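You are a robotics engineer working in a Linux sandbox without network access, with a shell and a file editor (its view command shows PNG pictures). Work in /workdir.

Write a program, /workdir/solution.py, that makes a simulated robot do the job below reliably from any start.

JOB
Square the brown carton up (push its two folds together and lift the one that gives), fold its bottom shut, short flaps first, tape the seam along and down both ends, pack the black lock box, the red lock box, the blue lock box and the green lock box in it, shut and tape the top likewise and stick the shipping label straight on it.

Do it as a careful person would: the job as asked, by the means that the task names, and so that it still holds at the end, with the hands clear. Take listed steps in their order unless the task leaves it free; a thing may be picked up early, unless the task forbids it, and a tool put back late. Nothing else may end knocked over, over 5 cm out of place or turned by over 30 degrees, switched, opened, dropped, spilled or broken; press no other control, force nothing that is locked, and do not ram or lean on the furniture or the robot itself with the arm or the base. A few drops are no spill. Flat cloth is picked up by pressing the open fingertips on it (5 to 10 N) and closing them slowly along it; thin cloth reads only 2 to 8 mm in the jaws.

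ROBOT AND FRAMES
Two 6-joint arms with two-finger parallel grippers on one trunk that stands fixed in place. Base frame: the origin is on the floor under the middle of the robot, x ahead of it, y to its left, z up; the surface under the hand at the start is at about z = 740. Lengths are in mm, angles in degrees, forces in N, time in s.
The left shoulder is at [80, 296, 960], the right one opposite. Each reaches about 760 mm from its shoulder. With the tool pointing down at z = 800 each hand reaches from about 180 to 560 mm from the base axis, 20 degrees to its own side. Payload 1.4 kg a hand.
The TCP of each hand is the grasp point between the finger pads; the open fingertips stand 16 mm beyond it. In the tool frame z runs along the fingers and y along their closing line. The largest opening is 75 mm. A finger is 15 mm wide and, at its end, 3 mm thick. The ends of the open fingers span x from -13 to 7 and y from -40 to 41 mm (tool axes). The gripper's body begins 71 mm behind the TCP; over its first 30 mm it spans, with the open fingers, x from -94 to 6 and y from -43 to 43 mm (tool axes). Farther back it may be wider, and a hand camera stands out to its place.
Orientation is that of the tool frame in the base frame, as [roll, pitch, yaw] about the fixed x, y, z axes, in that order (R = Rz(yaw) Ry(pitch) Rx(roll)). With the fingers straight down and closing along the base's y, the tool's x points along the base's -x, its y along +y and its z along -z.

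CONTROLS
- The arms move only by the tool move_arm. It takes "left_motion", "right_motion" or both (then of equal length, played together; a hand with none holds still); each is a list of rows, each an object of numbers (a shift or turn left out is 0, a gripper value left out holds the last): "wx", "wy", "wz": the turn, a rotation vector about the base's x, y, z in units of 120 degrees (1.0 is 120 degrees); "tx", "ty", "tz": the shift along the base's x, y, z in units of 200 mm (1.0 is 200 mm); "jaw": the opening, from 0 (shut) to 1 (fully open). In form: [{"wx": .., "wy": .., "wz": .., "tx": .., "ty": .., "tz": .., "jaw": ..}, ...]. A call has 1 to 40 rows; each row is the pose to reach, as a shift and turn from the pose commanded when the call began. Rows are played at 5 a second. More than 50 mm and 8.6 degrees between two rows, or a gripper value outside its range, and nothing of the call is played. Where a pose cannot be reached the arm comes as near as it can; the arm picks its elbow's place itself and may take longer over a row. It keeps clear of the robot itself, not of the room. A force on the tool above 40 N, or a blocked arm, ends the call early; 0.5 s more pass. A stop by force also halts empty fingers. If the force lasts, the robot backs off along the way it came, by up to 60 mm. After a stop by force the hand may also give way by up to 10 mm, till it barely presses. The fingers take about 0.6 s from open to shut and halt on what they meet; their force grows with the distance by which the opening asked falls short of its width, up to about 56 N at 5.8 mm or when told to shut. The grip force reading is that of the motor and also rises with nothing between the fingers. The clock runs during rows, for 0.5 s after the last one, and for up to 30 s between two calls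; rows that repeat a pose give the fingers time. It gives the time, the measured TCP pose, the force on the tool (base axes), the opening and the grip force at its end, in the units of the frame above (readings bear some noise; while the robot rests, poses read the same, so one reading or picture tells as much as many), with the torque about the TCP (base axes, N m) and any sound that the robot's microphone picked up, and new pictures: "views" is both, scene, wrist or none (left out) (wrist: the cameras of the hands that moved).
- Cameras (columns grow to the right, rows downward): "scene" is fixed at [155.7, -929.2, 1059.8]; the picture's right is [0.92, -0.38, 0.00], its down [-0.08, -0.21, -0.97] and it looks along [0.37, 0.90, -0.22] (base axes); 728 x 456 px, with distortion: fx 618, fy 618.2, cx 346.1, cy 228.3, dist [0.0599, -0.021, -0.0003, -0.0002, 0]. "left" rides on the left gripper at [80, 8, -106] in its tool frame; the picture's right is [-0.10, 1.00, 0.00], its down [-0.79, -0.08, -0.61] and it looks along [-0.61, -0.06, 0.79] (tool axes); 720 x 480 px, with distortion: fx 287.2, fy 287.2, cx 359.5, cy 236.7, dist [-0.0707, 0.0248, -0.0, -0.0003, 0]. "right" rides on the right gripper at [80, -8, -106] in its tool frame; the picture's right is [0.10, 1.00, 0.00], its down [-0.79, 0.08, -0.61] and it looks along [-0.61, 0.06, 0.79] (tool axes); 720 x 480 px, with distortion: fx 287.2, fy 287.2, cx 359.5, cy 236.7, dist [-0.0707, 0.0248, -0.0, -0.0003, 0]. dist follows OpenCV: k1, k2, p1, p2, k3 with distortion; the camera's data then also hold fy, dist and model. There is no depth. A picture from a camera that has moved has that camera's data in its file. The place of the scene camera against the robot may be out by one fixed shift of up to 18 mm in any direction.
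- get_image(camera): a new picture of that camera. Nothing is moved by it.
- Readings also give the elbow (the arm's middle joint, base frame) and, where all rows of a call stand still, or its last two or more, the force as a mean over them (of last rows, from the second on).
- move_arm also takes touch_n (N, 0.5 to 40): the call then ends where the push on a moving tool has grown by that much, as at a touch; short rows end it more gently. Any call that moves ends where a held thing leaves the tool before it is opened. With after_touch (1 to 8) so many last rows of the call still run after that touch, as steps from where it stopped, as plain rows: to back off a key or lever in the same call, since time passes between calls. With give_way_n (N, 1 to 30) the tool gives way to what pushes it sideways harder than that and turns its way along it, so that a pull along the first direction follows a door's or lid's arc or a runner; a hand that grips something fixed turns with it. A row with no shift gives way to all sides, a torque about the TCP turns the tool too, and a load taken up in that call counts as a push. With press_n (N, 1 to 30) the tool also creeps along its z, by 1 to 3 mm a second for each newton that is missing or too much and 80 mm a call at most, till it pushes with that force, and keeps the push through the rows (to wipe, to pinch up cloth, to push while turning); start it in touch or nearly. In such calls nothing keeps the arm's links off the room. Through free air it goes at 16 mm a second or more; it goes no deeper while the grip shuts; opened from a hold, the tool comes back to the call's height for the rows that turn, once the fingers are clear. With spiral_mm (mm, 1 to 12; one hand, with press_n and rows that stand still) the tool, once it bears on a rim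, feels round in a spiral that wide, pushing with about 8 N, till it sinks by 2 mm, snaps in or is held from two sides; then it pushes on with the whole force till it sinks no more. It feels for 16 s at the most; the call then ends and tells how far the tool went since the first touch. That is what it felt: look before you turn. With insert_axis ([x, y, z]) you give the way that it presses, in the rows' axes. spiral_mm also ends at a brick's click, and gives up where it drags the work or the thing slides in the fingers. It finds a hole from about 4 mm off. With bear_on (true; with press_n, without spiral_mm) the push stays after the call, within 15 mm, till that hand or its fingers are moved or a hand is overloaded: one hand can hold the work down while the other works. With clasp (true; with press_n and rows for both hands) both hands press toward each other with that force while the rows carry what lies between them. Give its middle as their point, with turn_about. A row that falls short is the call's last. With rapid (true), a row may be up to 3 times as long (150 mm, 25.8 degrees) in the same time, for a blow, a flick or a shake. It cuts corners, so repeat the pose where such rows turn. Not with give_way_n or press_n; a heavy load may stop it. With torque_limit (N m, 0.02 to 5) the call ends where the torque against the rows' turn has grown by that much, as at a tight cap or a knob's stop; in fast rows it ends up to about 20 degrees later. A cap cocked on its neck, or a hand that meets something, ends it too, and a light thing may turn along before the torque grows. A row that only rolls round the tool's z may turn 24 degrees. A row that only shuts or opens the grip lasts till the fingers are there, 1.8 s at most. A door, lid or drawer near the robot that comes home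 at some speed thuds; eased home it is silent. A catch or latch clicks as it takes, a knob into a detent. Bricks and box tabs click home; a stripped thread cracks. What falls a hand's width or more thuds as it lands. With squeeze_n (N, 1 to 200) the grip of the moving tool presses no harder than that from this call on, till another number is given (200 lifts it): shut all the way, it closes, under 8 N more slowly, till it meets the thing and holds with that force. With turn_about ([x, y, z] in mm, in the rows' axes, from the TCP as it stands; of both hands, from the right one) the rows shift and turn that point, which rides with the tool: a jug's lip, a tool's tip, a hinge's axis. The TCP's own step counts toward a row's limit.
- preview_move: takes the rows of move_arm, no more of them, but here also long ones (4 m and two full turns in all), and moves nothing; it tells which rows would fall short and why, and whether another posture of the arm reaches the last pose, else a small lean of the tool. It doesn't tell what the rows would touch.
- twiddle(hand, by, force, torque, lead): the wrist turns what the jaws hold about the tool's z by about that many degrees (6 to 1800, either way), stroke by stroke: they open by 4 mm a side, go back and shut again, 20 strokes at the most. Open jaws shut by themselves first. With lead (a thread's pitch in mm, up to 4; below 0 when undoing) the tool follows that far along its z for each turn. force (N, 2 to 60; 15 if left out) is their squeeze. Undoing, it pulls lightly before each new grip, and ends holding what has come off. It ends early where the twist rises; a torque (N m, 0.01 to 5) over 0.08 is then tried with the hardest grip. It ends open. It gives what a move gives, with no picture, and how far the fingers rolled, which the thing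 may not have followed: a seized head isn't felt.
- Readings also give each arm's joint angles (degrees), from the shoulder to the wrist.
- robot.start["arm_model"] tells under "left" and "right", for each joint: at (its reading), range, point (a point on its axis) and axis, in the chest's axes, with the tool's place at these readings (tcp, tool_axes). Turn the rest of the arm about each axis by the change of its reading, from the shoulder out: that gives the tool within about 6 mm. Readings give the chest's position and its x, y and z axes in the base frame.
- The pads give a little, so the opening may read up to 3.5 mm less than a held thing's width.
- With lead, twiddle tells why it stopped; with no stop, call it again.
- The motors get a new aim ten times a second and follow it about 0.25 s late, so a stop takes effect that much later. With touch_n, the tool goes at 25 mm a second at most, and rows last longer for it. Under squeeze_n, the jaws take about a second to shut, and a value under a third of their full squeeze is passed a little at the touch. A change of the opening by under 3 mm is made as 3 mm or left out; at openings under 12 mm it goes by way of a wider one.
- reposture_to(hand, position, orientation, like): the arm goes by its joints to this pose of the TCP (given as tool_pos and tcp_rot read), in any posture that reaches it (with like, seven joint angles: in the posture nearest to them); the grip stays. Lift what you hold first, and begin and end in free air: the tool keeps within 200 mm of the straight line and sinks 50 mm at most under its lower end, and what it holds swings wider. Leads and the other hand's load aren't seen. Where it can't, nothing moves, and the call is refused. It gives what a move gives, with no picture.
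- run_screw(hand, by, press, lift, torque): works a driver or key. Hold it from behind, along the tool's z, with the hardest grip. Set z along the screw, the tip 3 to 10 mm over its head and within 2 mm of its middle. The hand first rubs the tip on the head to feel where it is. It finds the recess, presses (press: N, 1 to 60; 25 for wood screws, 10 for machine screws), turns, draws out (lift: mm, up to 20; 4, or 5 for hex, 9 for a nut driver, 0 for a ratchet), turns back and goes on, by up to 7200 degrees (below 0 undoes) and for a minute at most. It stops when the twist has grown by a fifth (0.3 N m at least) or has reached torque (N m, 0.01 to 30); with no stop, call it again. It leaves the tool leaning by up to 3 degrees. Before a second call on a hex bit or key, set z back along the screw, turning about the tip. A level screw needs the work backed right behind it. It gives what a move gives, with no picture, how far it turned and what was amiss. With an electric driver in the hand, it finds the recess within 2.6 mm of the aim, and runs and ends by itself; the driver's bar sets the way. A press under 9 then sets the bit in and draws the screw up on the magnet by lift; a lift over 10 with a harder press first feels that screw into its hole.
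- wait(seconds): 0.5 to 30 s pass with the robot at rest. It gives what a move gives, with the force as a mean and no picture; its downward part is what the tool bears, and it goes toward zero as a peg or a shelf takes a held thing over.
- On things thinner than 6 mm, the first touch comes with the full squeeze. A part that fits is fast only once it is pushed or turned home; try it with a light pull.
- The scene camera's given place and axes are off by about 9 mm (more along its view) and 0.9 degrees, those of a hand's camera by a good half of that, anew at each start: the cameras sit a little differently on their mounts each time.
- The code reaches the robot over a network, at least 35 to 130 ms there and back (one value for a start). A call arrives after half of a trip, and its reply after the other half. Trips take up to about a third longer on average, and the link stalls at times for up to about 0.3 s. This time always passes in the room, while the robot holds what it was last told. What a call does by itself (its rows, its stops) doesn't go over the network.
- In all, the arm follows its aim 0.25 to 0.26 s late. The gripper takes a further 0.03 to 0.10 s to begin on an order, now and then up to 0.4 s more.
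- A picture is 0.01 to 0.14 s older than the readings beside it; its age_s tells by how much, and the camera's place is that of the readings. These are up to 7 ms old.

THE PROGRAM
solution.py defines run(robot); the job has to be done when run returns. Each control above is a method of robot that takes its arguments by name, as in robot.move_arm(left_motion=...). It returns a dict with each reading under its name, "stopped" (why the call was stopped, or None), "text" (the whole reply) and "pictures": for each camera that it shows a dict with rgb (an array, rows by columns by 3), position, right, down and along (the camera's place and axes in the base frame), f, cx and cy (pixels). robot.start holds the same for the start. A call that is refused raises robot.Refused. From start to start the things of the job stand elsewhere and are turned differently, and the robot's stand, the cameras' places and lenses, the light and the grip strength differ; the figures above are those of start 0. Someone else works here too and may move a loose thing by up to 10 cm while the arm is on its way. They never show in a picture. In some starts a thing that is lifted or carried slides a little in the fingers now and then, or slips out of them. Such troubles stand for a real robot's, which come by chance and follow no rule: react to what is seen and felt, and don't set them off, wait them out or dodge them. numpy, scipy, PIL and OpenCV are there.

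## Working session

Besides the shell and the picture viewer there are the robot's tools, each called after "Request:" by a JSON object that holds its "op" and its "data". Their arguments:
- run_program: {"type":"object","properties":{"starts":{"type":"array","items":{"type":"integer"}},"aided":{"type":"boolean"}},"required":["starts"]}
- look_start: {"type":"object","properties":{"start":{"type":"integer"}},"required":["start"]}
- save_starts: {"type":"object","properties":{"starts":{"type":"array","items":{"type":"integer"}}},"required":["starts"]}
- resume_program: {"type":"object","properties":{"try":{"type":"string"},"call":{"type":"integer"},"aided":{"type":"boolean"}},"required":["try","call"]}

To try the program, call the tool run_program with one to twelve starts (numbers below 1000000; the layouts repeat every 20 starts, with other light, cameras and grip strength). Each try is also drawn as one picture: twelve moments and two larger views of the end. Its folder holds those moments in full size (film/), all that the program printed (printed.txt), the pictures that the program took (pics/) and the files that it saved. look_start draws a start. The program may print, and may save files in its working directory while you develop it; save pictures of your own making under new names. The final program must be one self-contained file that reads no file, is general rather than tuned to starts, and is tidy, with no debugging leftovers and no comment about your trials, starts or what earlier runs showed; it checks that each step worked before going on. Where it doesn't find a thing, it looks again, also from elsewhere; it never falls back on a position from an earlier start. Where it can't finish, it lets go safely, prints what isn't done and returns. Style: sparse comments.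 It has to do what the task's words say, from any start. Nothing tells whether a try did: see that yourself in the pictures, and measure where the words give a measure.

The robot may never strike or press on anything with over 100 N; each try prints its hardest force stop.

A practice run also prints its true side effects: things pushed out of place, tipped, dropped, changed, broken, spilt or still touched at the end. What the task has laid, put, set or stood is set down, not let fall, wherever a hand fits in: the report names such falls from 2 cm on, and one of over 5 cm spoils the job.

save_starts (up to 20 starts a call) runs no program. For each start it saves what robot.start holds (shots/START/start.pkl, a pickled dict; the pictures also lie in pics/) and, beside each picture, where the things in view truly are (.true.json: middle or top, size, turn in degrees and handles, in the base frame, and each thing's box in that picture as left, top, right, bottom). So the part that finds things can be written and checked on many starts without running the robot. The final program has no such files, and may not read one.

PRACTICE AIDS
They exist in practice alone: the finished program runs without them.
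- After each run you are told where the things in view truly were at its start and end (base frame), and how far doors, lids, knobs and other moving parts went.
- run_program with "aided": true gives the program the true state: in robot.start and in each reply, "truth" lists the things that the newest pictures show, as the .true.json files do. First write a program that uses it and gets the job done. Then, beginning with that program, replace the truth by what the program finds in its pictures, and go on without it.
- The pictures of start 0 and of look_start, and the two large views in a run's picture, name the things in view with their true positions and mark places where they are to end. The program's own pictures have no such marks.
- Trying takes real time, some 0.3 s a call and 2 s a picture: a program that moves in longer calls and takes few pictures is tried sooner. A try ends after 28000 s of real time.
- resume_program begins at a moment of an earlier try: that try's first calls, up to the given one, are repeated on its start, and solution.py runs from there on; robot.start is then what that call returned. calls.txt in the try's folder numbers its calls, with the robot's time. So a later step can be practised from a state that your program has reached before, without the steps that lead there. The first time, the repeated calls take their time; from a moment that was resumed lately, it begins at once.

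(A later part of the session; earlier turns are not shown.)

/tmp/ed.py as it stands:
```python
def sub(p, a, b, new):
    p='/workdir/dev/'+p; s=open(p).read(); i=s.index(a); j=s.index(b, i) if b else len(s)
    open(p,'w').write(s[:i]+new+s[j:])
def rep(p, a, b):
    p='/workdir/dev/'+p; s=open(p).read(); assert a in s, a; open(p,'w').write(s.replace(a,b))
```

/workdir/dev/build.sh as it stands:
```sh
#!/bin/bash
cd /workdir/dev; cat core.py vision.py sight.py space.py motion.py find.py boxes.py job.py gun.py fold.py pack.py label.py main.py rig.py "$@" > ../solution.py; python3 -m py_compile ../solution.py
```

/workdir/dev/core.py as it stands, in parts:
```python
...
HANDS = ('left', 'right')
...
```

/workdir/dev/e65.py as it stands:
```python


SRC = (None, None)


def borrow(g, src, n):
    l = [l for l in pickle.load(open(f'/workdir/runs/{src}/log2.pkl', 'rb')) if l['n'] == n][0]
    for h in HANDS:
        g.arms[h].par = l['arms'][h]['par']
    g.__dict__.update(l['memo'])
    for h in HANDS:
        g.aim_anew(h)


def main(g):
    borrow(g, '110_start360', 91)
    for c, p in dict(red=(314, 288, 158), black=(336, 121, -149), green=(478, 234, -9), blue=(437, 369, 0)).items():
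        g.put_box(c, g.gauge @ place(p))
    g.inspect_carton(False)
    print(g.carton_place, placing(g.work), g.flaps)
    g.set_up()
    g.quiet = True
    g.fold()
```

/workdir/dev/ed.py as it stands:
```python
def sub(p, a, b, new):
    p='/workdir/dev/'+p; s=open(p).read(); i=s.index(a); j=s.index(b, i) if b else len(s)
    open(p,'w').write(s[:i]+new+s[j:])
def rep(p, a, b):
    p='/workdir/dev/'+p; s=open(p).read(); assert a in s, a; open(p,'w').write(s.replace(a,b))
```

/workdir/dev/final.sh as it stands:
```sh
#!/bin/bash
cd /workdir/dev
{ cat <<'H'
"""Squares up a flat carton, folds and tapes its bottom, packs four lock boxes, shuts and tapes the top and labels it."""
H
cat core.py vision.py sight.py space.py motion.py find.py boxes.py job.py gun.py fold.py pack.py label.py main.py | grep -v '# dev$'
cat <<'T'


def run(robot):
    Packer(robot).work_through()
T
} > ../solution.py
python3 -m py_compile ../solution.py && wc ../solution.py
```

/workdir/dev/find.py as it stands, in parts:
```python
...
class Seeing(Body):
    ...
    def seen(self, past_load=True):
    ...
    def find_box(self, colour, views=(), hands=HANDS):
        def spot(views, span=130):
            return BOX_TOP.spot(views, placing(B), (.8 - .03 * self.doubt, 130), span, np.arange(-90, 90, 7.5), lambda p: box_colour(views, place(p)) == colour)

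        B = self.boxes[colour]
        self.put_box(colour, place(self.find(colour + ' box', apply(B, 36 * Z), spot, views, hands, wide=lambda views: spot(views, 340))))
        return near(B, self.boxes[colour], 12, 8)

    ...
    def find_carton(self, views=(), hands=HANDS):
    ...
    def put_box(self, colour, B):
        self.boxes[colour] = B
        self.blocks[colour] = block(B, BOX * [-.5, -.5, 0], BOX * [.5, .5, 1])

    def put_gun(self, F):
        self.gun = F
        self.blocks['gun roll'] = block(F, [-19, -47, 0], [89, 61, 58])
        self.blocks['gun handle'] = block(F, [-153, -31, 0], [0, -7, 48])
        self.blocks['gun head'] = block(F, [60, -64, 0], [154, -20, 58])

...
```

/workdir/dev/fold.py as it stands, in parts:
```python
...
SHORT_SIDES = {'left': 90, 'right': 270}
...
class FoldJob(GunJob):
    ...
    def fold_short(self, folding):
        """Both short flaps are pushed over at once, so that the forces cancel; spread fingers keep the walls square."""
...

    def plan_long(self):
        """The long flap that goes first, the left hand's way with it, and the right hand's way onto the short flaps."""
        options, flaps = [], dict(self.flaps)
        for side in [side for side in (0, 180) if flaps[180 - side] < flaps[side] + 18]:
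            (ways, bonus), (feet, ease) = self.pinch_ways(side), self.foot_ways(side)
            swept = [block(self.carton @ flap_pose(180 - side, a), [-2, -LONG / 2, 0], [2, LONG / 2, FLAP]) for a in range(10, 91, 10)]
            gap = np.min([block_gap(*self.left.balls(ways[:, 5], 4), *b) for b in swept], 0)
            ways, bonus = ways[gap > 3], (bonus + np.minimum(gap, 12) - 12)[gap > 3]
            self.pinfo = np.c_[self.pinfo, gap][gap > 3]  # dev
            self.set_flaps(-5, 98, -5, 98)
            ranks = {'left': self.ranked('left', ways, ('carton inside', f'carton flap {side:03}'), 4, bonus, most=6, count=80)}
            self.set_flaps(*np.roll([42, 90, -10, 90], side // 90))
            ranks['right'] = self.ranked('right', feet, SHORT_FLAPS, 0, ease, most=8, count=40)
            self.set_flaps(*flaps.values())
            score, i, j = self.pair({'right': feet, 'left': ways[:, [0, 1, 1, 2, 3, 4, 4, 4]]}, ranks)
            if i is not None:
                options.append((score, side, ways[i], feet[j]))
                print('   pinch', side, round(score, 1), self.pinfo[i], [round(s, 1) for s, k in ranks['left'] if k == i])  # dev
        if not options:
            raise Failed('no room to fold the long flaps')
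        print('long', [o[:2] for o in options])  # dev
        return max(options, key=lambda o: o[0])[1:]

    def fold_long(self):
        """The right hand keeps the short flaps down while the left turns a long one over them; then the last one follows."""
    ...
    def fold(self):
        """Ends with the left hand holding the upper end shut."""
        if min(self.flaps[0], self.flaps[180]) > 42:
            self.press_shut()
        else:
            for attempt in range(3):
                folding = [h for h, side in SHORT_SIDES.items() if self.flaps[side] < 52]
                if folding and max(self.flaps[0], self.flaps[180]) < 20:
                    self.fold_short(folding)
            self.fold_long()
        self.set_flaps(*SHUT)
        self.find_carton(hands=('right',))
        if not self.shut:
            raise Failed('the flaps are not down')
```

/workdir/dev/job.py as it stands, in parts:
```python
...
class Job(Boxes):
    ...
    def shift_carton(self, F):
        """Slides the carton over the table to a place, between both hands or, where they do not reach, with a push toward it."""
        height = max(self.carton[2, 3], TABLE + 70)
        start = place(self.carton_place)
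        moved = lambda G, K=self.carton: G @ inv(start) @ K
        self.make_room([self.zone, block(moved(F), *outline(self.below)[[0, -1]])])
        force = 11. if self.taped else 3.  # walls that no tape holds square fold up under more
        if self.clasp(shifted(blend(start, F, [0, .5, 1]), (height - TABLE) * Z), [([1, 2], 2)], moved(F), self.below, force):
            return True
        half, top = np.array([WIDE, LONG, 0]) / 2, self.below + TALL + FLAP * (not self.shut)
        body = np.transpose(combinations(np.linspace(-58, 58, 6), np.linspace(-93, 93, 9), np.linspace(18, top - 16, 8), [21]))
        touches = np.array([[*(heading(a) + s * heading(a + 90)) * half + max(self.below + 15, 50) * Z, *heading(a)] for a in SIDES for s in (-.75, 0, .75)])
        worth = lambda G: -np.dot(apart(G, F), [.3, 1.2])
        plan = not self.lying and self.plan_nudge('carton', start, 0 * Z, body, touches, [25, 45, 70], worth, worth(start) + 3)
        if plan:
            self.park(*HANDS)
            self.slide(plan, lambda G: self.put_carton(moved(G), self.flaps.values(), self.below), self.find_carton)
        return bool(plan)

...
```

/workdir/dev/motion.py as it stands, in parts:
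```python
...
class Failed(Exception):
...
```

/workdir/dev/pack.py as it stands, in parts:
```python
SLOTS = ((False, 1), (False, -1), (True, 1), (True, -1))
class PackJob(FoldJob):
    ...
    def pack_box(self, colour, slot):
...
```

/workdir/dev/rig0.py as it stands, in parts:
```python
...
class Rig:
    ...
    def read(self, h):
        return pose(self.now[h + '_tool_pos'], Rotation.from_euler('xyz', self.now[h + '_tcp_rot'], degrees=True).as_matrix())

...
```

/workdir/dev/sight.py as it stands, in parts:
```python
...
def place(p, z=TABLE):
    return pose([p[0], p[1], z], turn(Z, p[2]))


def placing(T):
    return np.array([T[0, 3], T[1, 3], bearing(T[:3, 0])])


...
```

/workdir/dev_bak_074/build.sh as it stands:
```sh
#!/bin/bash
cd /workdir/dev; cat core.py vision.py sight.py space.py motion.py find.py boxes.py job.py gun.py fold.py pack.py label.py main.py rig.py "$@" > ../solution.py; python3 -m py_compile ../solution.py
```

```bash
cd /workdir; cut -c1-230 $(ls -d runs/111*)/out.txt | head -90
```

```text
resumed 0 284.4
   MOVED 1 brown carton [-40.  40.   0.] 2 90
#1 t=285.3 (1) | l [ 321.6  -23.7 1071.6] err [ 0.2 -0.1 -0.4] F [-0.1  0.1  0.1] w 70.0
#2 t=286.1 (1)
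#3 t=287.3 (3) | l [ 322.1  -23.5 1076.1] err [-0.2  0.3  2.7] F [ 0.2 -0.4 -0.9] w 70.0 | r [ 253.  -206.5 1044.4] err [ 0.7 -1.1  0.8] F [ 0.2  0.3 -0.6] w 0.0
   inspect 3 [(0.72, 1984)] (array([381.8, -87.5,  42. ,  -1.6,  -0.9,  53. ,  -0.2,  15.6]), 0.8434174654600198, 2078.180634893489, False, 75.0)
     K [374.8 -85.1 861.2] yaw 40.5 lb=44 rb=16 rw=89
[381.8 -87.5  42. ] [ 425. -135.   39.] {0: -0.9334618122129424, 90: 53.00166361519292, 180: -0.21467334601631896, 270: 15.6337688578492}
lay 65.75 [(0, 58, 45), (-45, 51, 195)] [(24.0, 867), (21.75, 277)]
#4 t=296.6 (14) | l [288.7  17.2 856.1] err [-1.2  0.   1. ] F [ 3.4 -3.3 -2.7] w 0.0 | r [ 473.1 -194.2  855.3] err [-0.6 -0.3  1.7] F [0.3 0.2 0. ] w 0.0
   stays [-2.6  2.4  0.1] 0.78 1264
  found 4 carton [381.8 -87.5 860.5] 42.0 shear -1.6 [-1. 53. -0. 16.] [(0.78, 1264)] err [ 2.4 -1.9 -0.7  0.6]
     K [375.  -85.2 861.2] yaw 40.6 lb=44 rb=16 rw=89
#5 t=298.5 (16) | l [307.9  -3.1 860.2] err [ 0.8  1.6 -0.3] F [-2.   1.8  1.9] w 0.0 | r [ 455.6 -172.5  856.2] err [-0.8 -2.1 -4.3] F [-0.1  0.8 -0.1] w 0.0
#6 t=300.8 (20) | l [308.1  -2.7 857.4] err [ 0.9  2.  -3.1] F [-0.5 -0.1  2.6] w 0.0 | r [ 456.1 -170.8  856.8] err [-0.3 -0.4 -3.7] F [-2.9  1.9  0.6] w 0.0
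     6 [-0.9 -2.   3.1] [0.3 0.4 3.7] K [377.6 -87.3 861.6] yaw 41.2 lb=44 rb=16 rw=88
   MOVED 7 brown carton [ 37. -50.  -1.] 1 90
#7 t=304.2 (25) | l [354.3 -46.2 859.7] err [-0.5  2.1 -0.7] F [ 2.6 -3.3 -0.9] w 0.0 | r [ 493.3 -220.3  858.3] err [-1.9  1.3 -2.2] F [-1.9  1.7  0.6] w 0.0
     7 [ 0.5 -2.1  0.7] [ 1.9 -1.3  2.2] K [ 414.6 -138.   861.3] yaw 41.9 lb=44 rb=16 rw=86
#8 t=306.0 (28) | l [353.6 -48.1 859.4] err [-1.2  0.2 -1.1] F [ 0.6 -0.4 -0.3] w 0.0 | r [ 495.  -223.2  858.5] err [-0.1 -1.6 -2. ] F [ 0.5  0.6 -0. ] w 0.0
#9 t=307.1 (29) | l [337.9 -27.7 856.9] err [-1.2  1.1 -3.6] F [-1.1  1.2  1.3] w 0.0 | r [ 511.3 -241.1  863.4] err [0.4 0.  2.9] F [-0. -0.  0.] w 0.0
#10 t=314.2 (36) | l [ 329.2  -30.6 1060.6] err [-0.2  2.8  1.3] F [-0.2 -0.3 -0.4] w 0.0 | r [ 265.1 -197.6 1033.7] err [-0.2  0.8  1.6] F [ 0.2 -0.1 -0.7] w 0.0
  found 10 carton [ 423.7 -139.6  860.5] 43.9 shear -3.9 [-1. 43. -1. 15.] [(0.87, 2649)] err [ 3.3 -0.8 -0.6  1.4]
     K [ 415.3 -138.9  861.1] yaw 41.7 lb=44 rb=16 rw=86
short ['left', 'right'] 29.357734039981683 [  0.   30.  300.    0.5]
   stays [1.  4.7 3.2] 0.77 1499
  found 11 carton [ 423.7 -139.6  860.5] 43.9 shear -3.9 [-1. 43. -1. 15.] [(0.77, 1499)] err [ 2.8 -0.7 -0.7  1.1]
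     K [ 415.8 -139.   861.2] yaw 42.0 lb=44 rb=16 rw=86
   MOVED 14 brown carton [-26.  24.   0.] -1 90
     14 20 [ 0.4 -0.5  0. ] [-0.4  0.3  1.3] K [ 390.1 -116.5  861.2] yaw 40.8 lb=44 rb=16 rw=86
   MOVED 15 brown carton [-10.  10.   0.] 0 90
     15 35 [-0.6  0.7  0.5] [-0.2  0.5 -0.9] K [ 380.8 -106.2  861.2] yaw 40.6 lb=44 rb=16 rw=86
   MOVED 16 brown carton [-6.  9.  0.] 0 90
     16 50 [-0.7  0.9  0.2] [-0.   0.3 -1.6] K [374.5 -97.1 861.1] yaw 41.0 lb=44 rb=16 rw=86
     17 70 [-0.2  0.1 -0.4] [-0.4  0.1 -0.5] K [371.3 -93.6 861.1] yaw 40.7 lb=44 rb=16 rw=86
     18 90 [ 0.4 -0.6 -1. ] [ 0.2  0.4 -3.6] K [371.  -92.6 861.1] yaw 40.6 lb=44 rb=16 rw=86
     19 105 [-0.2 -0.1 -2.1] [ 1.2  0.5 -9. ] K [372.  -91.8 861.1] yaw 40.7 lb=49 rb=16 rw=86
     20 118 [-1.   0.8 -0.9] [ 0.5 -0.3 -2.6] K [367.9 -85.  861.1] yaw 41.6 lb=44 rb=16 rw=86
   inspect 23 [(0.67, 1791)] (array([372.2, -86.5,  43.5,  -4. ,  -0.7,  40.2,  -3. ,  15.5]), 0.8609723195136995, 2045.67023116455, False, 75.0)
     K [365.  -84.1 861.1] yaw 41.2 lb=44 rb=16 rw=86
lay 65.75 [(0, 58, 30), (-45, 51, 195)] [(24.0, 866), (21.75, 277)]
   stays [-3.1  1.6  0.1] 0.81 1361
  found 24 carton [372.2 -86.5 860.5] 43.5 shear -4.0 [-1. 40. -3. 15.] [(0.81, 1361)] err [ 3.  -2.1 -0.8  1.1]
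     K [364.9 -83.8 861.3] yaw 41.5 lb=44 rb=16 rw=86
     26 [-1.  -2.   2.5] [0.  0.3 2.5] K [363.4 -89.3 861.7] yaw 44.1 lb=44 rb=16 rw=86
   MOVED 27 brown carton [ 48. -51.   0.] -1 90
     27 [-0.5 -1.3 -0.2] [ 1.  -0.2  1.3] K [ 413.  -142.   861.6] yaw 42.6 lb=44 rb=16 rw=86
  found 30 carton [ 420.5 -142.5  860.5] 44.6 shear -4.6 [-1. 48. -2. 15.] [(0.87, 2656)] err [ 3.1 -0.6 -0.6  1.6]
     K [ 412.2 -141.9  861.1] yaw 42.2 lb=44 rb=16 rw=86
short ['left', 'right'] 29.110923566861107 [  0.   30.  300.    0.5]
   stays [1.  4.4 2.8] 0.71 1412
  found 31 carton [ 420.5 -142.5  860.5] 44.6 shear -4.6 [-1. 48. -2. 15.] [(0.71, 1412)] err [ 2.5 -0.5 -0.7  1.2]
     K [ 412.8 -142.   861.2] yaw 42.6 lb=44 rb=16 rw=86
   MOVED 34 brown carton [-26.  25.   0.] -1 90
     34 20 [ 1.3 -1.7 -1.2] [-0.5 -0.2  1.6] K [ 387.1 -117.2  861.2] yaw 41.9 lb=44 rb=16 rw=86
   MOVED 35 brown carton [-12.  13.   0.] 0 90
     35 35 [ 0.3 -0.3 -0.8] [-0.1 -0.3  1.4] K [ 374.7 -105.5  861.2] yaw 41.5 lb=44 rb=16 rw=86
     36 50 [-0.1  0.4 -0.2] [-0.7  0.1  0.1] K [ 372.3 -101.1  861.1] yaw 41.4 lb=44 rb=17 rw=86
     37 70 [ 0.2 -0.4 -0.8] [-0.4  0.8 -2.1] K [370.7 -99.1 861.1] yaw 41.4 lb=44 rb=16 rw=86
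     38 90 [ 0.2 -0.3 -1.1] [ 0.1  0.8 -3.7] K [369.5 -97.1 861.1] yaw 41.5 lb=45 rb=16 rw=86
     39 105 [ 0.6 -1.1 -3.2] [ 0.9  0.8 -9.2] K [370.5 -96.3 861.1] yaw 41.4 lb=48 rb=16 rw=86
     40 118 [-1.1  0.8 -2.9] [  2.   -0.  -11.7] K [371.5 -93.6 861.1] yaw 41.5 bt=4 lb=56 rb=17 rw=86
   inspect 43 [(0.7, 1933)] (array([376. , -96. ,  43.8,  -4.3,  -0.9,  50.4,  -3.1,  15.4]), 0.883123476694062, 2176.0162465741687, False, 75.0)
     K [367.8 -94.3 861.1] yaw 41.6 lb=44 rb=16 rw=86
lay 65.75 [(0, 58, 30), (-45, 51, 195)] [(24.0, 866), (21.75, 277)]
   stays [-4.2  0.8  0.1] 0.81 1361
  found 44 carton [376.  -96.  860.5] 43.8 shear -4.3 [-1. 50. -3. 15.] [(0.81, 1361)] err [ 3.2 -1.1 -0.7  1.2]
     K [368.2 -94.4 861.2] yaw 41.9 lb=44 rb=16 rw=86
     46 [-1.  -2.5  2.6] [ 0.8 -0.1  2.9] K [ 366.4 -101.4  861.6] yaw 45.2 lb=44 rb=16 rw=85
   MOVED 47 brown carton [ 45. -41.   1.] -1 90
     47 [-1.  -1.3  0.3] [ 0.3 -0.8 -1. ] K [ 412.6 -143.9  862.9] yaw 43.7 lb=44 rb=16 rw=85
  found 50 carton [ 419.5 -144.1  860.5] 45.6 shear -5.3 [-1. 50. -2. 15.] [(0.88, 2702)] err [ 3.  -0.7 -0.6  1.6]
     K [ 411.2 -143.4  861.1] yaw 43.2 lb=44 rb=16 rw=85
short ['left', 'right'] 29.1796253472255 [  0.   30.  300.    0.5]
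   stays [1.4 4.  3.5] 0.72 1433
  found 51 carton [ 419.5 -144.1  860.5] 45.6 shear -5.3 [-1. 50. -2. 15.] [(0.72, 1433)] err [ 2.5 -0.6 -0.7  1.2]
     K [ 411.8 -143.5  861.2] yaw 43.6 lb=44 rb=16 rw=85
   MOVED 54 brown carton [-27.  26.   0.] -1 90
     54 20 [ 0.8 -0.8 -0.2] [-0.4 -0.3  1.5] K [ 385.8 -118.5  861.2] yaw 42.9 lb=44 rb=16 rw=85
   MOVED 55 brown carton [-10.  11.   0.] 0 90
     55 35 [-0.2  0.1 -0.1] [-0.1 -0.2  0.4] K [ 375.5 -107.5  861.2] yaw 42.8 lb=44 rb=16 rw=85
     56 50 [-0.6  0.6  0.1] [-0.6  0.1  0.1] K [ 371.1 -101.6  861.1] yaw 42.4 lb=44 rb=16 rw=85
     57 70 [-0.2  0.3  0.1] [-0.1  0.2 -1.5] K [367.2 -97.6 861.1] yaw 42.4 lb=44 rb=16 rw=85
     58 90 [ 0.3 -0.4 -1.1] [ 0.2  0.6 -3.7] K [367.2 -97.3 861.1] yaw 42.6 lb=45 rb=16 rw=85
     59 105 [ 0.3 -0.3 -2.5] [ 1.1  0.5 -8.8] K [368.6 -95.9 861.1] yaw 42.7 bt=3 lb=46 rb=16 rw=85
     60 118 [-0.2  0.2 -0.4] [  1.3  -0.4 -10. ] K [370.1 -94.7 862.9] yaw 41.8 bt=3 lb=42 rb=21 rw=85
   inspect 63 [(0.71, 1877)] (array([370.9, -97.1,  44.2,  -5.4,  -1. ,  52.6,  -3. ,  15.5]), 0.865864894238649, 2126.564180250122, False, 75.0)
     K [362.9 -95.4 861.1] yaw 41.6 lb=42 rb=15 rw=85
lay 65.75 [(0, 58, 30), (-45, 51, 195)] [(24.0, 866), (21.75, 277)]
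   stays [-4.   0.9  0.1] 0.77 1331
```

```bash
cd /workdir/dev; cat > /tmp/e.py <<'E'
from ed import rep
rep('fold.py', """            for attempt in range(3):
                folding = [h for h, side in SHORT_SIDES.items() if self.flaps[side] < 52]
                if folding and max(self.flaps[0], self.flaps[180]) < 20:
                    self.fold_short(folding)
            self.fold_long()
""", """            self.crease_short()
            self.fold_long()
""")
rep('fold.py', """    def plan_long(self):
""", """    def crease_short(self):
        \"\"\"Folds the short flaps until they stay well over: together where they stand alike, else the more upright one alone.\"\"\"
        for attempt in range(5):
            (low, h), (high, other) = sorted((self.flaps[side], h) for h, side in SHORT_SIDES.items())
            if low > 52 - 7 * max(attempt - 2, 0) or max(self.flaps[0], self.flaps[180]) > 20:
                return
            self.fold_short(HANDS if high - low < 12 and not attempt else [h])
        raise Failed('a short flap does not stay folded')

    def plan_long(self):
""")
E
PYTHONPATH=. python3 /tmp/e.py; ./build.sh e65.py
```

```text
(no output)
```

Request:
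{"op": "resume_program", "data": {"try": "109_start360", "call": 98, "aided": true}}

```text
start 360: the program ran to its end; ended at 422 s after 66 calls; force stops 0; side effects: ct carton back bottom is still touched; ct carton front bottom is still touched; picture: runs/112_start360/film.png
truly, at the start (base frame, mm): brown carton middle [415.0, -91.0, 742.0], turned -110.0 degrees; black lock box middle [336.0, 121.0, 758.0], turned -149.0 degrees; brown carton inside top [378.0, -78.0, 818.0], turned -110.0 degrees; red lock box middle [314.0, 288.0, 758.0], turned 158.0 degrees; blue lock box middle [522.0, 112.0, 758.0], turned 165.0 degrees; green lock box middle [478.0, 234.0, 758.0], turned -9.0 degrees; shipping label middle [679.0, 115.0, 815.0], turned -83.0 degrees; brown carton left bottom flap middle [352.0, -31.0, 748.0], turned to 0.0 degrees (shut 90.0, open 0.0); brown carton front bottom flap middle [336.0, -63.0, 742.0], turned to 0.0 degrees (shut 90.0, open 0.0); brown carton back bottom flap middle [286.0, -204.0, 751.0], turned to 0.0 degrees (shut 90.0, open 0.0); brown carton left wall middle [427.0, -58.0, 748.0], turned to 2.0 degrees (shut 90.0, open 0.0); brown carton right bottom flap middle [278.0, -239.0, 744.0], turned to -0.0 degrees (shut 90.0, open 0.0); brown carton back wall middle [365.0, -232.0, 751.0], turned to 178.0 degrees (shut 90.0, open 0.0); brown carton left top flap middle [502.0, -85.0, 748.0], turned to 0.0 degrees (shut 90.0, open 0.0); brown carton right wall middle [353.0, -266.0, 744.0], turned to 2.0 degrees (shut 90.0, open 0.0); brown carton front top flap middle [494.0, -120.0, 742.0], turned to 0.0 degrees (shut 90.0, open 0.0)
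truly, at the end (base frame, mm): brown carton middle [363.0, -183.0, 861.0], turned -43.0 degrees; black lock box middle [336.0, 121.0, 758.0], turned -149.0 degrees; brown carton inside top [416.0, -127.0, 901.0], turned -43.0 degrees; red lock box middle [314.0, 288.0, 758.0], turned 158.0 degrees; blue lock box middle [437.0, 369.0, 758.0], turned 160.0 degrees; green lock box middle [478.0, 234.0, 758.0], turned -9.0 degrees; shipping label middle [679.0, 115.0, 815.0], turned -83.0 degrees; brown carton left bottom flap middle [362.0, -77.0, 903.0], turned to 90.0 degrees (shut 90.0, open 0.0); brown carton back bottom flap middle [442.0, -98.0, 907.0], turned to 90.3 degrees (shut 90.0, open 0.0); brown carton front bottom flap middle [389.0, -155.0, 907.0], turned to 90.3 degrees (shut 90.0, open 0.0); brown carton left wall middle [334.0, -51.0, 861.0], turned to 89.9 degrees (shut 90.0, open 0.0); brown carton back wall middle [468.0, -70.0, 861.0], turned to 90.1 degrees (shut 90.0, open 0.0); brown carton right bottom flap middle [470.0, -177.0, 903.0], turned to 90.0 degrees (shut 90.0, open 0.0); brown carton left top flap middle [334.0, -51.0, 782.0], turned to 1.3 degrees (shut 90.0, open 0.0); brown carton front top flap middle [363.0, -183.0, 778.0], turned to -0.1 degrees (shut 90.0, open 0.0); brown carton right wall middle [498.0, -202.0, 861.0], turned to 89.9 degrees (shut 90.0, open 0.0)
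truly, parts that move: brown carton left bottom flap turns from 90 (shut) to 0 (open) degrees: 0 at the start, 0 to 117.2 on the way, 90 at the end; brown carton front bottom flap turns from 90 (shut) to 0 (open) degrees: 0 at the start, -3.4 to 90.3 on the way, 90.3 at the end; brown carton back bottom flap turns from 90 (shut) to 0 (open) degrees: 0 at the start, -0.5 to 90.3 on the way, 90.3 at the end; brown carton left wall turns from 90 (shut) to 0 (open) degrees: 2 at the start, 2 to 89.9 on the way, 89.9 at the end; brown carton right bottom flap turns from 90 (shut) to 0 (open) degrees: -0 at the start, -0 to 121.9 on the way, 90 at the end; brown carton back wall turns from 90 (shut) to 0 (open) degrees: 178 at the start, 90.1 to 178 on the way, 90.1 at the end; brown carton left top flap turns from 90 (shut) to 0 (open) degrees: 0 at the start, 0 to 1.3 on the way, 1.3 at the end; brown carton right wall turns from 90 (shut) to 0 (open) degrees: 2 at the start, 2 to 89.9 on the way, 89.9 at the end
```

```bash
cd /workdir; grep -v "^#" $(ls -d runs/112*)/out.txt | cut -c1-200 | tail -n +13 | head -80
```

```text
  found 10 carton [ 423.6 -140.1  860.5] 43.7 shear -3.9 [-1. 42. -1. 15.] [(0.87, 2661)] err [ 3.  -0.6 -0.8  1.6]
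     K [ 415.4 -139.6  861.3] yaw 41.3 lb=44 rb=16 rw=87
short ['right'] 40.47459855724598 [ 10.   30.  210.    0.5]
   stays [-8.7 -1.7 -0.5] 0.74 2458
  found 11 carton [ 423.6 -140.1  860.5] 43.7 shear -3.9 [-1. 42. -1. 15.] [(0.74, 2458)] err [ 2.8 -0.7 -0.8  1.4]
     K [ 415.6 -139.5  861.3] yaw 41.5 lb=44 rb=16 rw=87
     14 20 lag -11 5.0 [ 1.1 -1.2  0. ] [ 3.  -3.7 -0.2] [-2.7  1.9 -1.3] K [ 422.  -144.8  861.6] yaw 43.4 lb=44 rb=38 rw=90
     15 35 lag 0 3.1 [ 1.5 -1.6  0. ] [ 1.3 -2.  -0.2] [-1.6  1.8 -2.5] K [ 422.  -144.5  861.3] yaw 43.3 lb=44 rb=41 rw=90
     16 50 lag 3 3.1 [ 1.7 -1.8  0. ] [ 1.  -1.6 -0.2] [-1.6  1.9 -2.6] K [ 422.  -144.8  861.3] yaw 43.4 lb=44 rb=52 rw=90
     17 70 lag 2 3.6 [ 1.8 -1.9  0. ] [ 0.5 -1.  -0.2] [-1.3  1.3 -3.4] K [ 422.  -144.5  861.3] yaw 43.3 lb=44 rb=71 rw=90
     18 90 lag 0 4.0 [ 0.6 -0.6  0. ] [-0.2 -0.4 -0.3] [-0.7  0.5 -3.4] K [ 422.  -144.5  861.3] yaw 43.3 lb=44 rb=94 rw=89
     19 105 lag -1 4.0 [-2.   2.1  0. ] [-0.4 -0.4 -0.7] [-0.4  0.1 -3.4] K [ 422.  -144.5  861.3] yaw 43.3 lb=44 rb=109 rw=89
     20 118 lag -6 3.7 [-5.   5.2  0. ] [-0.4 -0.4 -0.9] [-0.1  0.1 -3.2] K [ 422.  -144.5  861.3] yaw 43.3 lb=44 rb=122 rw=89
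   inspect 23 [(0.86, 3321)] (array([ 429. , -145. ,   44.5,   -0.9,   -1.5,   39.9,   -0.5,   73. ]), 0.8905683885646813, 3483.903536065033, False, 75.0)
     K [ 421.7 -144.   861.3] yaw 43.2 lb=44 rb=69 rw=89
short ['left'] 45.33333333333333 [ 30.   45.  330.    0.5]
   stays [-2.3  2.3  0.3] 0.81 1991
  found 24 carton [ 429.  -145.   860.5] 44.5 shear -0.9 [-1. 40. -1. 73.] [(0.81, 1991)] err [ 2.1 -1.2 -0.8  0.4]
     K [ 421.8 -144.   861.3] yaw 43.3 lb=44 rb=69 rw=89
   MOVED 27 brown carton [-13.  15.   0.] 0 90
     27 20 lag -25 5.0 [-14.   14.2   0. ] [ 0.3  0.1 -0.2] [-1.5  0.   0.8] K [ 408.  -128.   861.3] yaw 44.0 lb=44 rb=69 rw=89
     28 35 lag -2 2.5 [-11.7  11.9   0. ] [-0.  -0.3 -1.3] [ 0.4 -1.   0.4] K [ 408.  -128.   861.3] yaw 44.0 lb=44 rb=69 rw=89
     29 50 lag -1 2.5 [-9.5  9.6  0. ] [-0.1  0.  -0.6] [-0.2 -1.3  0.5] K [ 408.  -129.   861.3] yaw 44.0 lb=56 rb=69 rw=89
     30 70 lag 0 2.5 [-7.1  7.2  0. ] [ 0.5 -0.7 -2.1] [-0.1 -1.4  0.6] K [ 408.5 -129.7  861.3] yaw 44.0 lb=73 rb=69 rw=89
     31 90 lag 3 2.6 [-4.5  4.6  0. ] [ 0.3 -0.3 -3. ] [-0.6 -1.9  0.9] K [ 408.5 -129.8  861.3] yaw 44.0 lb=90 rb=69 rw=89
     32 105 lag -3 3.0 [-1.6  1.6  0. ] [ 0.1 -0.2 -3.2] [-0.4 -1.5  0.2] K [ 408.5 -129.8  861.3] yaw 44.0 lb=106 rb=69 rw=89
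     33 118 lag -5 2.5 [ 0.1 -0.1  0. ] [-0.  -0.2 -3. ] [-0.3 -1.3  0.3] K [ 408.5 -129.8  861.3] yaw 44.0 lb=117 rb=69 rw=89
   inspect 36 [(0.93, 3076)] (array([ 415.6, -131.2,   45. ,   -1.2,   -1.1,   62.1,   -0.8,   72.2]), 0.9271197992111417, 3092.871650168369, False, 75.0)
     K [ 408.8 -129.7  861.2] yaw 43.9 lb=66 rb=69 rw=89
   pinch 0 37.8 [ 1.  80.  80.  90.  11.4] [14.4]
long [(37.76983344693204, 0)]
   stays [ 0.7  3.2 -0.2] 0.77 1908
  found 37 carton [ 415.6 -131.2  860.5] 45.0 shear -1.2 [-1. 62. -1. 72.] [(0.77, 1908)] err [ 1.6 -1.5 -0.7  0.3]
     K [ 409.  -129.7  861.2] yaw 43.9 lb=66 rb=69 rw=89
     39 foot [ 0.4  0.5 -4.9] 2.8 K [ 408.4 -130.   861.2] yaw 44.1 fb=-3 lb=95 rb=100 rw=89
     42 turned K [ 408.  -130.9  861.6] yaw 43.8 bb=43 lb=84 rb=88 rw=88
last 34.719566989591755 [ 55 -90  40] [ 30.   0. 240.   0.] 0
     46 15 lag 1 7.0 [ 415.8 -131.6   45.5] [-2.  -7.1 -3.8] [ 4.2  4.6 -1.1] K [ 411.5 -129.2  862.3] yaw 45.6 bb=44 fb=15 lb=85 rb=88 rw=88
     47 30 lag 3 7.2 [ 417.7 -129.7   45.9] [-2.1 -6.9 -3.8] [ 4.2  5.3 -3.9] K [ 415.  -126.5  861.2] yaw 46.8 bb=44 fb=27 lb=86 rb=87 rw=89
     48 44 lag -2 7.7 [ 417.7 -129.6   45.8] [-1.4 -6.5 -3.9] [ 3.4  4.3 -4.3] K [ 415.6 -127.   861.2] yaw 47.0 bb=44 fb=46 lb=87 rb=86 rw=90
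     49 58 lag -1 7.4 [ 417.2 -129.7   45.6] [-1.  -4.6 -3.6] [ 2.8  3.7 -5.9] K [ 415.6 -127.   861.2] yaw 47.0 bb=44 fb=60 lb=88 rb=88 rw=90
     50 74 lag -3 7.1 [ 417.3 -130.    45.5] [-0.6 -2.4 -3.5] [ 1.5  2.5 -6.5] K [ 415.7 -127.   861.2] yaw 47.1 bb=44 fb=80 lb=89 rb=89 rw=90
     51 90 lag 4 6.7 [ 419.4 -128.4   45.7] [-1.3  0.2 -3.3] [ 0.7  1.8 -8.5] K [ 417.2 -125.   861.2] yaw 47.1 bb=44 fb=90 lb=90 rb=90 rw=90
     53 draw -1.9 1.5 K [ 417.7 -124.5  861.2] yaw 47.1 bb=44 fb=90 lb=90 rb=90 rw=90
     54 draw -1.9 1.5 K [ 417.7 -124.5  861.2] yaw 47.1 bb=44 fb=90 lb=90 rb=90 rw=90
     55 draw -1.9 2.2 K [ 417.7 -124.5  861.2] yaw 47.1 bb=44 fb=90 lb=90 rb=90 rw=90
     58 let go K [ 417.7 -124.3  861.2] yaw 47.2 bb=24 fb=90 lb=90 rb=90 rw=90
     61 [-2.2 -2.6 -3.2] K [ 417.7 -124.4  861.2] yaw 47.1 bb=42 fb=90 lb=90 rb=90 rw=90
     62 [-2.3 -2.9 -5.4] K [ 417.7 -124.5  861.2] yaw 47.1 bb=61 fb=90 lb=90 rb=90 rw=90
     63 [-2.  -0.6 -5.4] K [ 417.7 -124.4  861.2] yaw 47.1 bb=88 fb=90 lb=90 rb=90 rw=90
     65 held [  0.1  -0.3 -16. ] K [ 415.7 -126.7  861.2] yaw 47.2 bb=90 fb=90 lb=90 rb=90 rw=90
  found 66 carton [ 418.  -126.4  860.5] 49.3 shear -0.1 [89. 90. 90. 90.] [(0.99, 1626)] err [-2.7  0.1 -0.7  1.3]
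     K [ 415.7 -126.7  861.2] yaw 47.2 bb=90 fb=90 lb=90 rb=90 rw=90
```

```bash
cd /workdir/dev; cat > /tmp/e.py <<'E'
from ed import rep
rep('job.py', "force = 11. if self.taped else 3.  # walls that no tape holds square fold up under more", "force = 11. if self.taped or self.lying else 3.  # upright walls with no tape fold up under a hard push")
E
PYTHONPATH=. python3 /tmp/e.py; cd ..; tail -100 runs/109_start351/calls.txt | awk '{printf "%s:%.1f ", $1,$2-p; p=$2}'; tail -1 runs/109_start351/calls.txt; grep -nE "^move|^slot|found .* (red|black)|packed|unseen" runs/110_start351/out.txt | cut -c1-170 | head -40
```

```text
287:719.8 288:3.4 289:2.1 290:2.9 291:1.8 292:4.1 293:2.7 294:2.0 295:0.9 296:1.2 297:2.2 298:1.9 299:2.6 300:2.6 301:2.0 302:3.3 303:2.4 304:3.2 305:4.5 306:5.7 307:4.7 308:3.0 309:5.0 310:2.6 311:4.7 312:3.6 313:5.3 314:6.5 315:3.6 316:5.0 317:1.2 318:1.8 319:1.2 320:1.7 321:3.3 322:6.5 323:6.7 324:3.4 325:5.3 326:4.0 327:4.3 328:3.3 329:5.4 330:6.5 331:3.5 332:4.8 333:1.2 334:2.0 335:1.2 336:1.8 337:2.7 338:6.5 339:6.5 340:2.8 341:5.9 342:2.8 343:3.8 344:5.1 345:6.5 346:6.2 347:3.8 348:4.9 349:1.2 350:1.8 351:1.2 352:1.7 353:2.7 354:6.1 355:6.6 356:4.0 357:4.7 358:3.0 359:5.1 360:3.5 361:5.3 362:6.4 363:3.8 364:5.0 365:1.2 366:1.7 367:1.3 368:1.8 369:2.7 370:5.4 371:6.5 372:4.0 373:5.6 374:2.6 375:4.5 376:3.4 377:5.7 378:7.1 379:4.2 380:4.8 381:1.2 382:1.8 383:1.2 384:1.7 385:3.7 386:6.6 386 1082.7 s move_arm
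6:move black left 28.666666666666664 0 [585. 240.   0.]
7:  found 19 black lock box [430.6  19.4   5. ] [(1.0, 260)] err [ 0.1 -0.1 -0.3] 
13:  found 27 black lock box [587.2 239.9  -0.1] [(1.0, 260)] err [ 1.6 -2.3 -0.3] 
14:move blue left 19.02911304665195 0 [ 660.  140. -140.]
48:move red right 26.208333333333336 0 [ 260. -385.  -80.]
49:  found 50 red lock box [529.  109.   78.4] [(1.0, 260)] err [-2.1  1.1  0.2] 
55:  found 58 red lock box [ 257.5 -381.4  -79.6] [(1.0, 260)] err [1.2 0.9 0.1] 
66:move green left -4.407058548455094 -24 [510. 165. -20.]
223:move black left 26.82577410120556 0 [ 260. -185.  -80.]
224:  found 237 black lock box [586.2 240.8   0. ] [(1.0, 260)] err [ 0.6 -1.4 -0.2] 
230:  found 245 black lock box [ 262.4 -183.6  -79.7] [(1.0, 260)] err [ 2.1 -0.4  0. ] 
231:  found 247 black lock box [ 260.3 -182.3  100.2] [(1.0, 260)] err [-0.1  0.9 -0.1] 
235:slot black 15.7 [ 4.4  7.5 24.7 -6.  54.   4.  90.   0. ] [-11.4   0.   20. ] [  0. -16.   0.]
252:   packed black [-47.8  52.4  -0.3] true (array([-47.3,  52.3,   0.1]), 765.0, 0)
253:unseen []
254:  found 264 red lock box [ 256.7 -383.6  -79.8] [(1.0, 260)] err [ 0.5 -1.4 -0. ] 
258:slot red 18.4 [  7.2   7.8  22.7  -6.  -51.    4.  -90.    0. ] [-12.1   0.   20. ] [ -0. -16.   0.]
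275:   packed black [-47.9  51.6   0.3] true (array([-46.7,  52.3,  -0.4]), 765.0, 0)
276:   packed red [-44.4 -50.3   4.1] true (array([-43.4, -49.8,   3.6]), 765.0, 0)
277:unseen []
278:move blue left 26.25 0 [ 285. -260.  120.]
292:slot blue 13.0 [ 3.5  7.5 25.  28.  54.  15.  90.   0. ] [-11.3  -0.   20. ] [  0. -16.   0.]
304:   packed black [-48.4  51.7   0.2] true (array([-46.7,  52.3,  -0.4]), 765.0, 0)
305:   packed red [-44.8 -50.3   4.2] true (array([-43.4, -49.8,   3.6]), 765.0, 0)
306:   packed blue [27.5 51.  -1.4] true (array([28.9, 51.1, -1.4]), 765.0, 0)
307:unseen []
308:move green left 24.319998284665083 0 [ 310. -285.  -60.]
321:slot green 13.8 [  4.3   7.5  27.   28.  -54.   15.  -90.    0. ] [-22.2   0.   20. ] [ -0. -16.  -0.]
337:   packed black [-48.   53.    0.2] true (array([-46.7,  52.3,  -0.4]), 765.0, 0)
338:   packed red [-44.8 -49.2   4.1] true (array([-43.4, -49.8,   3.6]), 765.0, 0)
339:   packed blue [27.7 52.1 -1.5] true (array([28.9, 51.1, -1.4]), 765.0, 0)
340:   packed green [ 28.  -50.    1.3] true (array([ 29.4, -51.4,   0.6]), 765.0, 0)
341:unseen []
461:move gun [ 123.4 -535.8  -16.4] -70 0 0 30.0
```

```bash
cd /workdir/dev; python3 - <<'E'
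s=open('e65.py').read()
s=s[:s.index('def main')]+'''def main(g):
    borrow(g, '110_start351', 263)
    for c, p in dict(red=(260, -330, 80), green=(662, -5, 35), blue=(582, 241, 100)).items():
        g.put_box(c, g.gauge @ place(p))
    g.put_gun(g.gauge @ place([134, -540, placing(g.gun)[2]]))
    g.quiet = True
    g.find_box('red', g.seen())
    g.find_carton()
    g.pack_box('red', SLOTS[1])
'''
open('e66.py','w').write(s)
E
./build.sh e66.py
```

```text
(no output)
```

Request:
{"op": "resume_program", "data": {"try": "109_start351", "call": 306, "aided": true}}

```text
start 351: the program ran to its end; ended at 877 s after 39 calls; force stops 0; side effects: none; picture: runs/113_start351/film.png
truly, at the start (base frame, mm): brown carton middle [377.0, -212.0, 742.0], turned -144.0 degrees; black lock box middle [431.0, 20.0, 758.0], turned 5.0 degrees; brown carton inside top [354.0, -181.0, 818.0], turned -144.0 degrees; red lock box middle [532.0, 108.0, 758.0], turned -102.0 degrees; blue lock box middle [521.0, -86.0, 758.0], turned -52.0 degrees; green lock box middle [702.0, 43.0, 758.0], turned 33.0 degrees; shipping label middle [709.0, -85.0, 815.0], turned -144.0 degrees; brown carton left wall middle [405.0, -192.0, 748.0], turned to 2.0 degrees (shut 90.0, open 0.0); brown carton front bottom flap middle [327.0, -145.0, 742.0], turned to 0.0 degrees (shut 90.0, open 0.0); brown carton left bottom flap middle [358.0, -127.0, 748.0], turned to 0.0 degrees (shut 90.0, open 0.0); brown carton back wall middle [256.0, -301.0, 751.0], turned to 178.0 degrees (shut 90.0, open 0.0); brown carton back bottom flap middle [207.0, -234.0, 751.0], turned to 0.0 degrees (shut 90.0, open 0.0); brown carton front top flap middle [427.0, -280.0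, 742.0], turned to 0.0 degrees (shut 90.0, open 0.0); brown carton left top flap middle [453.0, -256.0, 748.0], turned to 0.0 degrees (shut 90.0, open 0.0); brown carton back top flap middle [306.0, -369.0, 751.0], turned to 0.0 degrees (shut 90.0, open 0.0); brown carton right bottom flap middle [181.0, -257.0, 744.0], turned to -0.0 degrees (shut 90.0, open 0.0)
truly, at the end (base frame, mm): brown carton middle [466.0, -69.0, 787.0], turned -50.0 degrees; black lock box middle [337.0, -107.0, 765.0], turned -50.0 degrees; brown carton inside top [407.0, -118.0, 748.0], turned -50.0 degrees; red lock box middle [434.0, -160.0, 765.0], turned -50.0 degrees; blue lock box middle [582.0, 241.0, 758.0], turned -1.0 degrees; green lock box middle [662.0, -5.0, 758.0], turned 31.0 degrees; shipping label middle [709.0, -85.0, 815.0], turned -144.0 degrees; brown carton back top flap middle [349.0, -167.0, 871.0], turned to 1.2 degrees (shut 90.0, open 0.0); brown carton front top flap middle [466.0, -69.0, 871.0], turned to -0.1 degrees (shut 90.0, open 0.0); brown carton right top flap middle [479.0, -204.0, 867.0], turned to -0.0 degrees (shut 90.0, open 0.0); brown carton left top flap middle [336.0, -32.0, 867.0], turned to 0.3 degrees (shut 90.0, open 0.0); brown carton back wall middle [349.0, -168.0, 787.0], turned to 90.4 degrees (shut 90.0, open 0.0); brown carton right wall middle [479.0, -204.0, 787.0], turned to 89.6 degrees (shut 90.0, open 0.0); brown carton left wall middle [336.0, -32.0, 787.0], turned to 89.6 degrees (shut 90.0, open 0.0); brown carton back bottom flap middle [378.0, -143.0, 742.0], turned to 90.2 degrees (shut 90.0, open 0.0); brown carton right bottom flap middle [454.0, -175.0, 746.0], turned to 89.9 degrees (shut 90.0, open 0.0)
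truly, parts that move: brown carton left wall turns from 90 (shut) to 0 (open) degrees: 2 at the start, 2 to 134.2 on the way, 89.6 at the end; brown carton front bottom flap turns from 90 (shut) to 0 (open) degrees: 0 at the start, -5.3 to 90.3 on the way, 90.2 at the end; brown carton left bottom flap turns from 90 (shut) to 0 (open) degrees: 0 at the start, 0 to 120.1 on the way, 89.9 at the end; brown carton back wall turns from 90 (shut) to 0 (open) degrees: 178 at the start, 45.8 to 178 on the way, 90.4 at the end; brown carton back bottom flap turns from 90 (shut) to 0 (open) degrees: 0 at the start, -12.5 to 90.3 on the way, 90.2 at the end; brown carton front top flap turns from 90 (shut) to 0 (open) degrees: 0 at the start, -14.6 to 1.6 on the way, -0.1 at the end; brown carton left top flap turns from 90 (shut) to 0 (open) degrees: 0 at the start, 0 to 0.4 on the way, 0.3 at the end; brown carton back top flap turns from 90 (shut) to 0 (open) degrees: 0 at the start, 0 to 4.1 on the way, 1.2 at the end
```

```bash
cd /workdir; cat $(ls -d runs/113*)/out.txt | cut -c1-220 | head -70
```

```text
resumed 0 771.3
   MOVED 1 red lock box [-90.  45.   0.] 3 0
   MOVED 1 blue lock box [-75. 100.   0.] -41 0
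   MOVED 1 green lock box [ 143. -171.    0.] 52 0
#1 t=772.3 (1) | r [ 245.5 -330.5  974.7] err [0.  0.1 0.3] F [ 0.  -0.  -0.2] w 74.9
#2 t=773.0 (1)
  found 3 red lock box [ 167.  -337.6  101.6] [(1.0, 204)] err [ 1.   0.  -1.6] 
  found 4 carton [ 409.2 -119.1  787.5] 39.8 shear -0.5 [-2. -1. -0. -0.] [(0.83, 3077)] err [ 1.6 -0.3  0.2 -0.4]
     K [ 407.5 -118.2  787.3] yaw 39.9 bb=90 fb=90 lb=90
nudge red [ 167.  -337.6  101.6] 0 []
drag red [ 167.  -337.6  101.6] [ 237.  -337.6  101.6] right 2.0 80 -10 30 [-20   0  36]
  found 9 red lock box [ 165.5 -336.6  103.4] [(1.0, 165)] err [-0.6  1.   0.1] 
   MOVED 14 red lock box [66.  0.  0.] 0 0
  found 19 red lock box [ 236.8 -336.2  103.7] [(0.98, 465)] err [-0.3  1.1  0.5] 
move red right 30.0 0 [ 260. -210.  120.]
  found 21 red lock box [ 237.9 -337.5  103.5] [(1.0, 260)] err [ 0.8 -0.2  0.2] 
   close [ 0.  -0.1 -0.3] 1.0 260
   in hand red [-2.3 -0.2  0.4] [0.  1.2 0.3] 1.0 200
   box 24 red 54.9 ('err', array([-0.1,  0.8, -2.1]), 0.2, 0) F [ 0.  -0.1 -0.1]
   in hand red [-0.8 -0.3  0.5] [0.1 1.2 0.3] 1.0 200
   box 25 red 54.9 ('err', array([-0.4,  0.3, -1.9]), -0.4, 0) F [-0.  -0.2 -0.4]
  found 29 red lock box [ 256.8 -209.3  120.1] [(1.0, 260)] err [ 0.3 -0.  -0.2] 
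  found 30 red lock box [ 255.8 -209.6  119.9] [(1.0, 260)] err [-0.7 -0.3 -0.4] 
   close [-0.1  0.1  1. ] 1.0 260
   in hand red [-2.5 -0.2 -0.8] [0.2 2.3 0.1] 1.0 215
   box 33 red 54.9 ('err', array([-1.1, -0.7,  0.8]), -0.5, 1) F [ 0.1 -0.8  0.6]
slot red 18.4 [  7.3   7.8  23.8  -6.  -51.    4.  -90.    0. ] [-11.   0.  20.] [  0. -16.   0.]
   stays [-2.3  2.3  0.6] 0.76 792
  found 34 carton [ 409.2 -119.1  787.5] 39.8 shear -0.5 [-2. -1. -0. -0.] [(0.76, 792)] err [ 1.6 -0.2  0.3 -0.4]
     K [ 407.5 -118.4  787.2] yaw 39.9 bb=90 rb=90 rw=90
   in hand red [-1.2 -0.4 -1.3] [0.3 2.2 0.2] 1.0 215
   box 34 red 54.9 ('err', array([-0.2, -0.2, -0.5]), 0.4, 15) F [ 0.3  0.  -1.3]
   box 36 red 54.9 ('err', array([ 0.6, -1.7, -0.4]), -0.5, 4) F [ 0.5 -0.3 -1.6]
```

```bash
cd /workdir; grep -n "self.find(" -B8 dev/label.py | cut -c1-190; dev/final.sh; mkdir -p dev/bak114; cp solution.py dev/{core,vision,sight,space,motion,find,boxes,job,gun,fold,pack,label,main}.py dev/bak114/; diff dev/bak109/solution.py solution.py; python3 -m pyflakes solution.py 2>&1 | head
```

```text
11-
12-
13-class LabelJob(PackJob):
14-    labelled = False
15-
16-    def find_label(self, views=()):
17-        F = self.label
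18-        spot = lambda views: LABEL_TOP.spot(views, placing(F), (.8, 200), turns=np.arange(-60, 61, 7.5))
19:        self.put_label(place(self.find('label', apply(F, 75 * Z), spot, views, ('left',), 260.)))
--
60-        def spot(views):
61-            with self.left.supposing(held=NOTHING):
62-                views = self.seen()
63-            slips = [[x, y, 0, 0, 0, yaw] for x in (0, -8, 8) for y in (0, -10) for yaw in (0, -8, 8, -16, 16)]
64-            seen, share, length = HELD_LABEL.carried(views, F, [6, 6, 2, 4, 1.5, 10], slips)
65-            print('   in hand label', placing(inv(F) @ seen), round(share, 2), round(length))  # dev
66-            return place(placing(inv(F) @ seen) * [1, 0, 1], 0) if share > .7 and length > 180 else None
67-
68:        slip = self.find('label', apply(F, 50 * Y), spot, (), ('right',), 230.)
--
115-        self.dab(G, R, (7, -6, -19, -32, -45))
116-        self.go(right=self.above('right', 50))
117-
118-    def smooth_label(self):
119-        """Looks where the label lies and presses it on all over."""
120-        self.park('left')
121-        G = self.label_place()
122-        spot = lambda views: STUCK_LABEL.spot(views, placing(G), (.7, 150), 40, np.arange(-15, 16, 5))
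123:        L = place(self.find('label', G[:3, 3], spot, (), ('right',), 230.), G[2, 3])
  2771  18974 146254 ../solution.py
1088a1089
> PLATFORM_HULLS = [np.transpose(combinations([-100, 163], [y, y + 141], [808, 862])) for y in range(-423, 423, 141)]
1191a1193,1194
>             for view in views:
>                 view.hide(pose(), PLATFORM_HULLS, 3)
1845c1848,1849
<         if self.clasp(shifted(blend(start, F, [0, .5, 1]), (height - TABLE) * Z), [([1, 2], 2)], moved(F), self.below):
---
>         force = 11. if self.taped or self.lying else 3.  # upright walls with no tape fold up under a hard push
>         if self.clasp(shifted(blend(start, F, [0, .5, 1]), (height - TABLE) * Z), [([1, 2], 2)], moved(F), self.below, force):
2258a2263,2271
>     def crease_short(self):
>         """Folds the short flaps until they stay well over: together where they stand alike, else the more upright one alone."""
>         for attempt in range(5):
>             (low, h), (high, other) = sorted((self.flaps[side], h) for h, side in SHORT_SIDES.items())
>             if low > 52 - 7 * max(attempt - 2, 0) or max(self.flaps[0], self.flaps[180]) > 20:
>                 return
>             self.fold_short(HANDS if high - low < 12 and not attempt else [h])
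>         raise Failed('a short flap does not stay folded')
> 
2384,2387c2397
<             for attempt in range(3):
<                 folding = [h for h, side in SHORT_SIDES.items() if self.flaps[side] < 52]
<                 if folding and max(self.flaps[0], self.flaps[180]) < 20:
<                     self.fold_short(folding)
---
>             self.crease_short()
python3.13: No module named pyflakes
```

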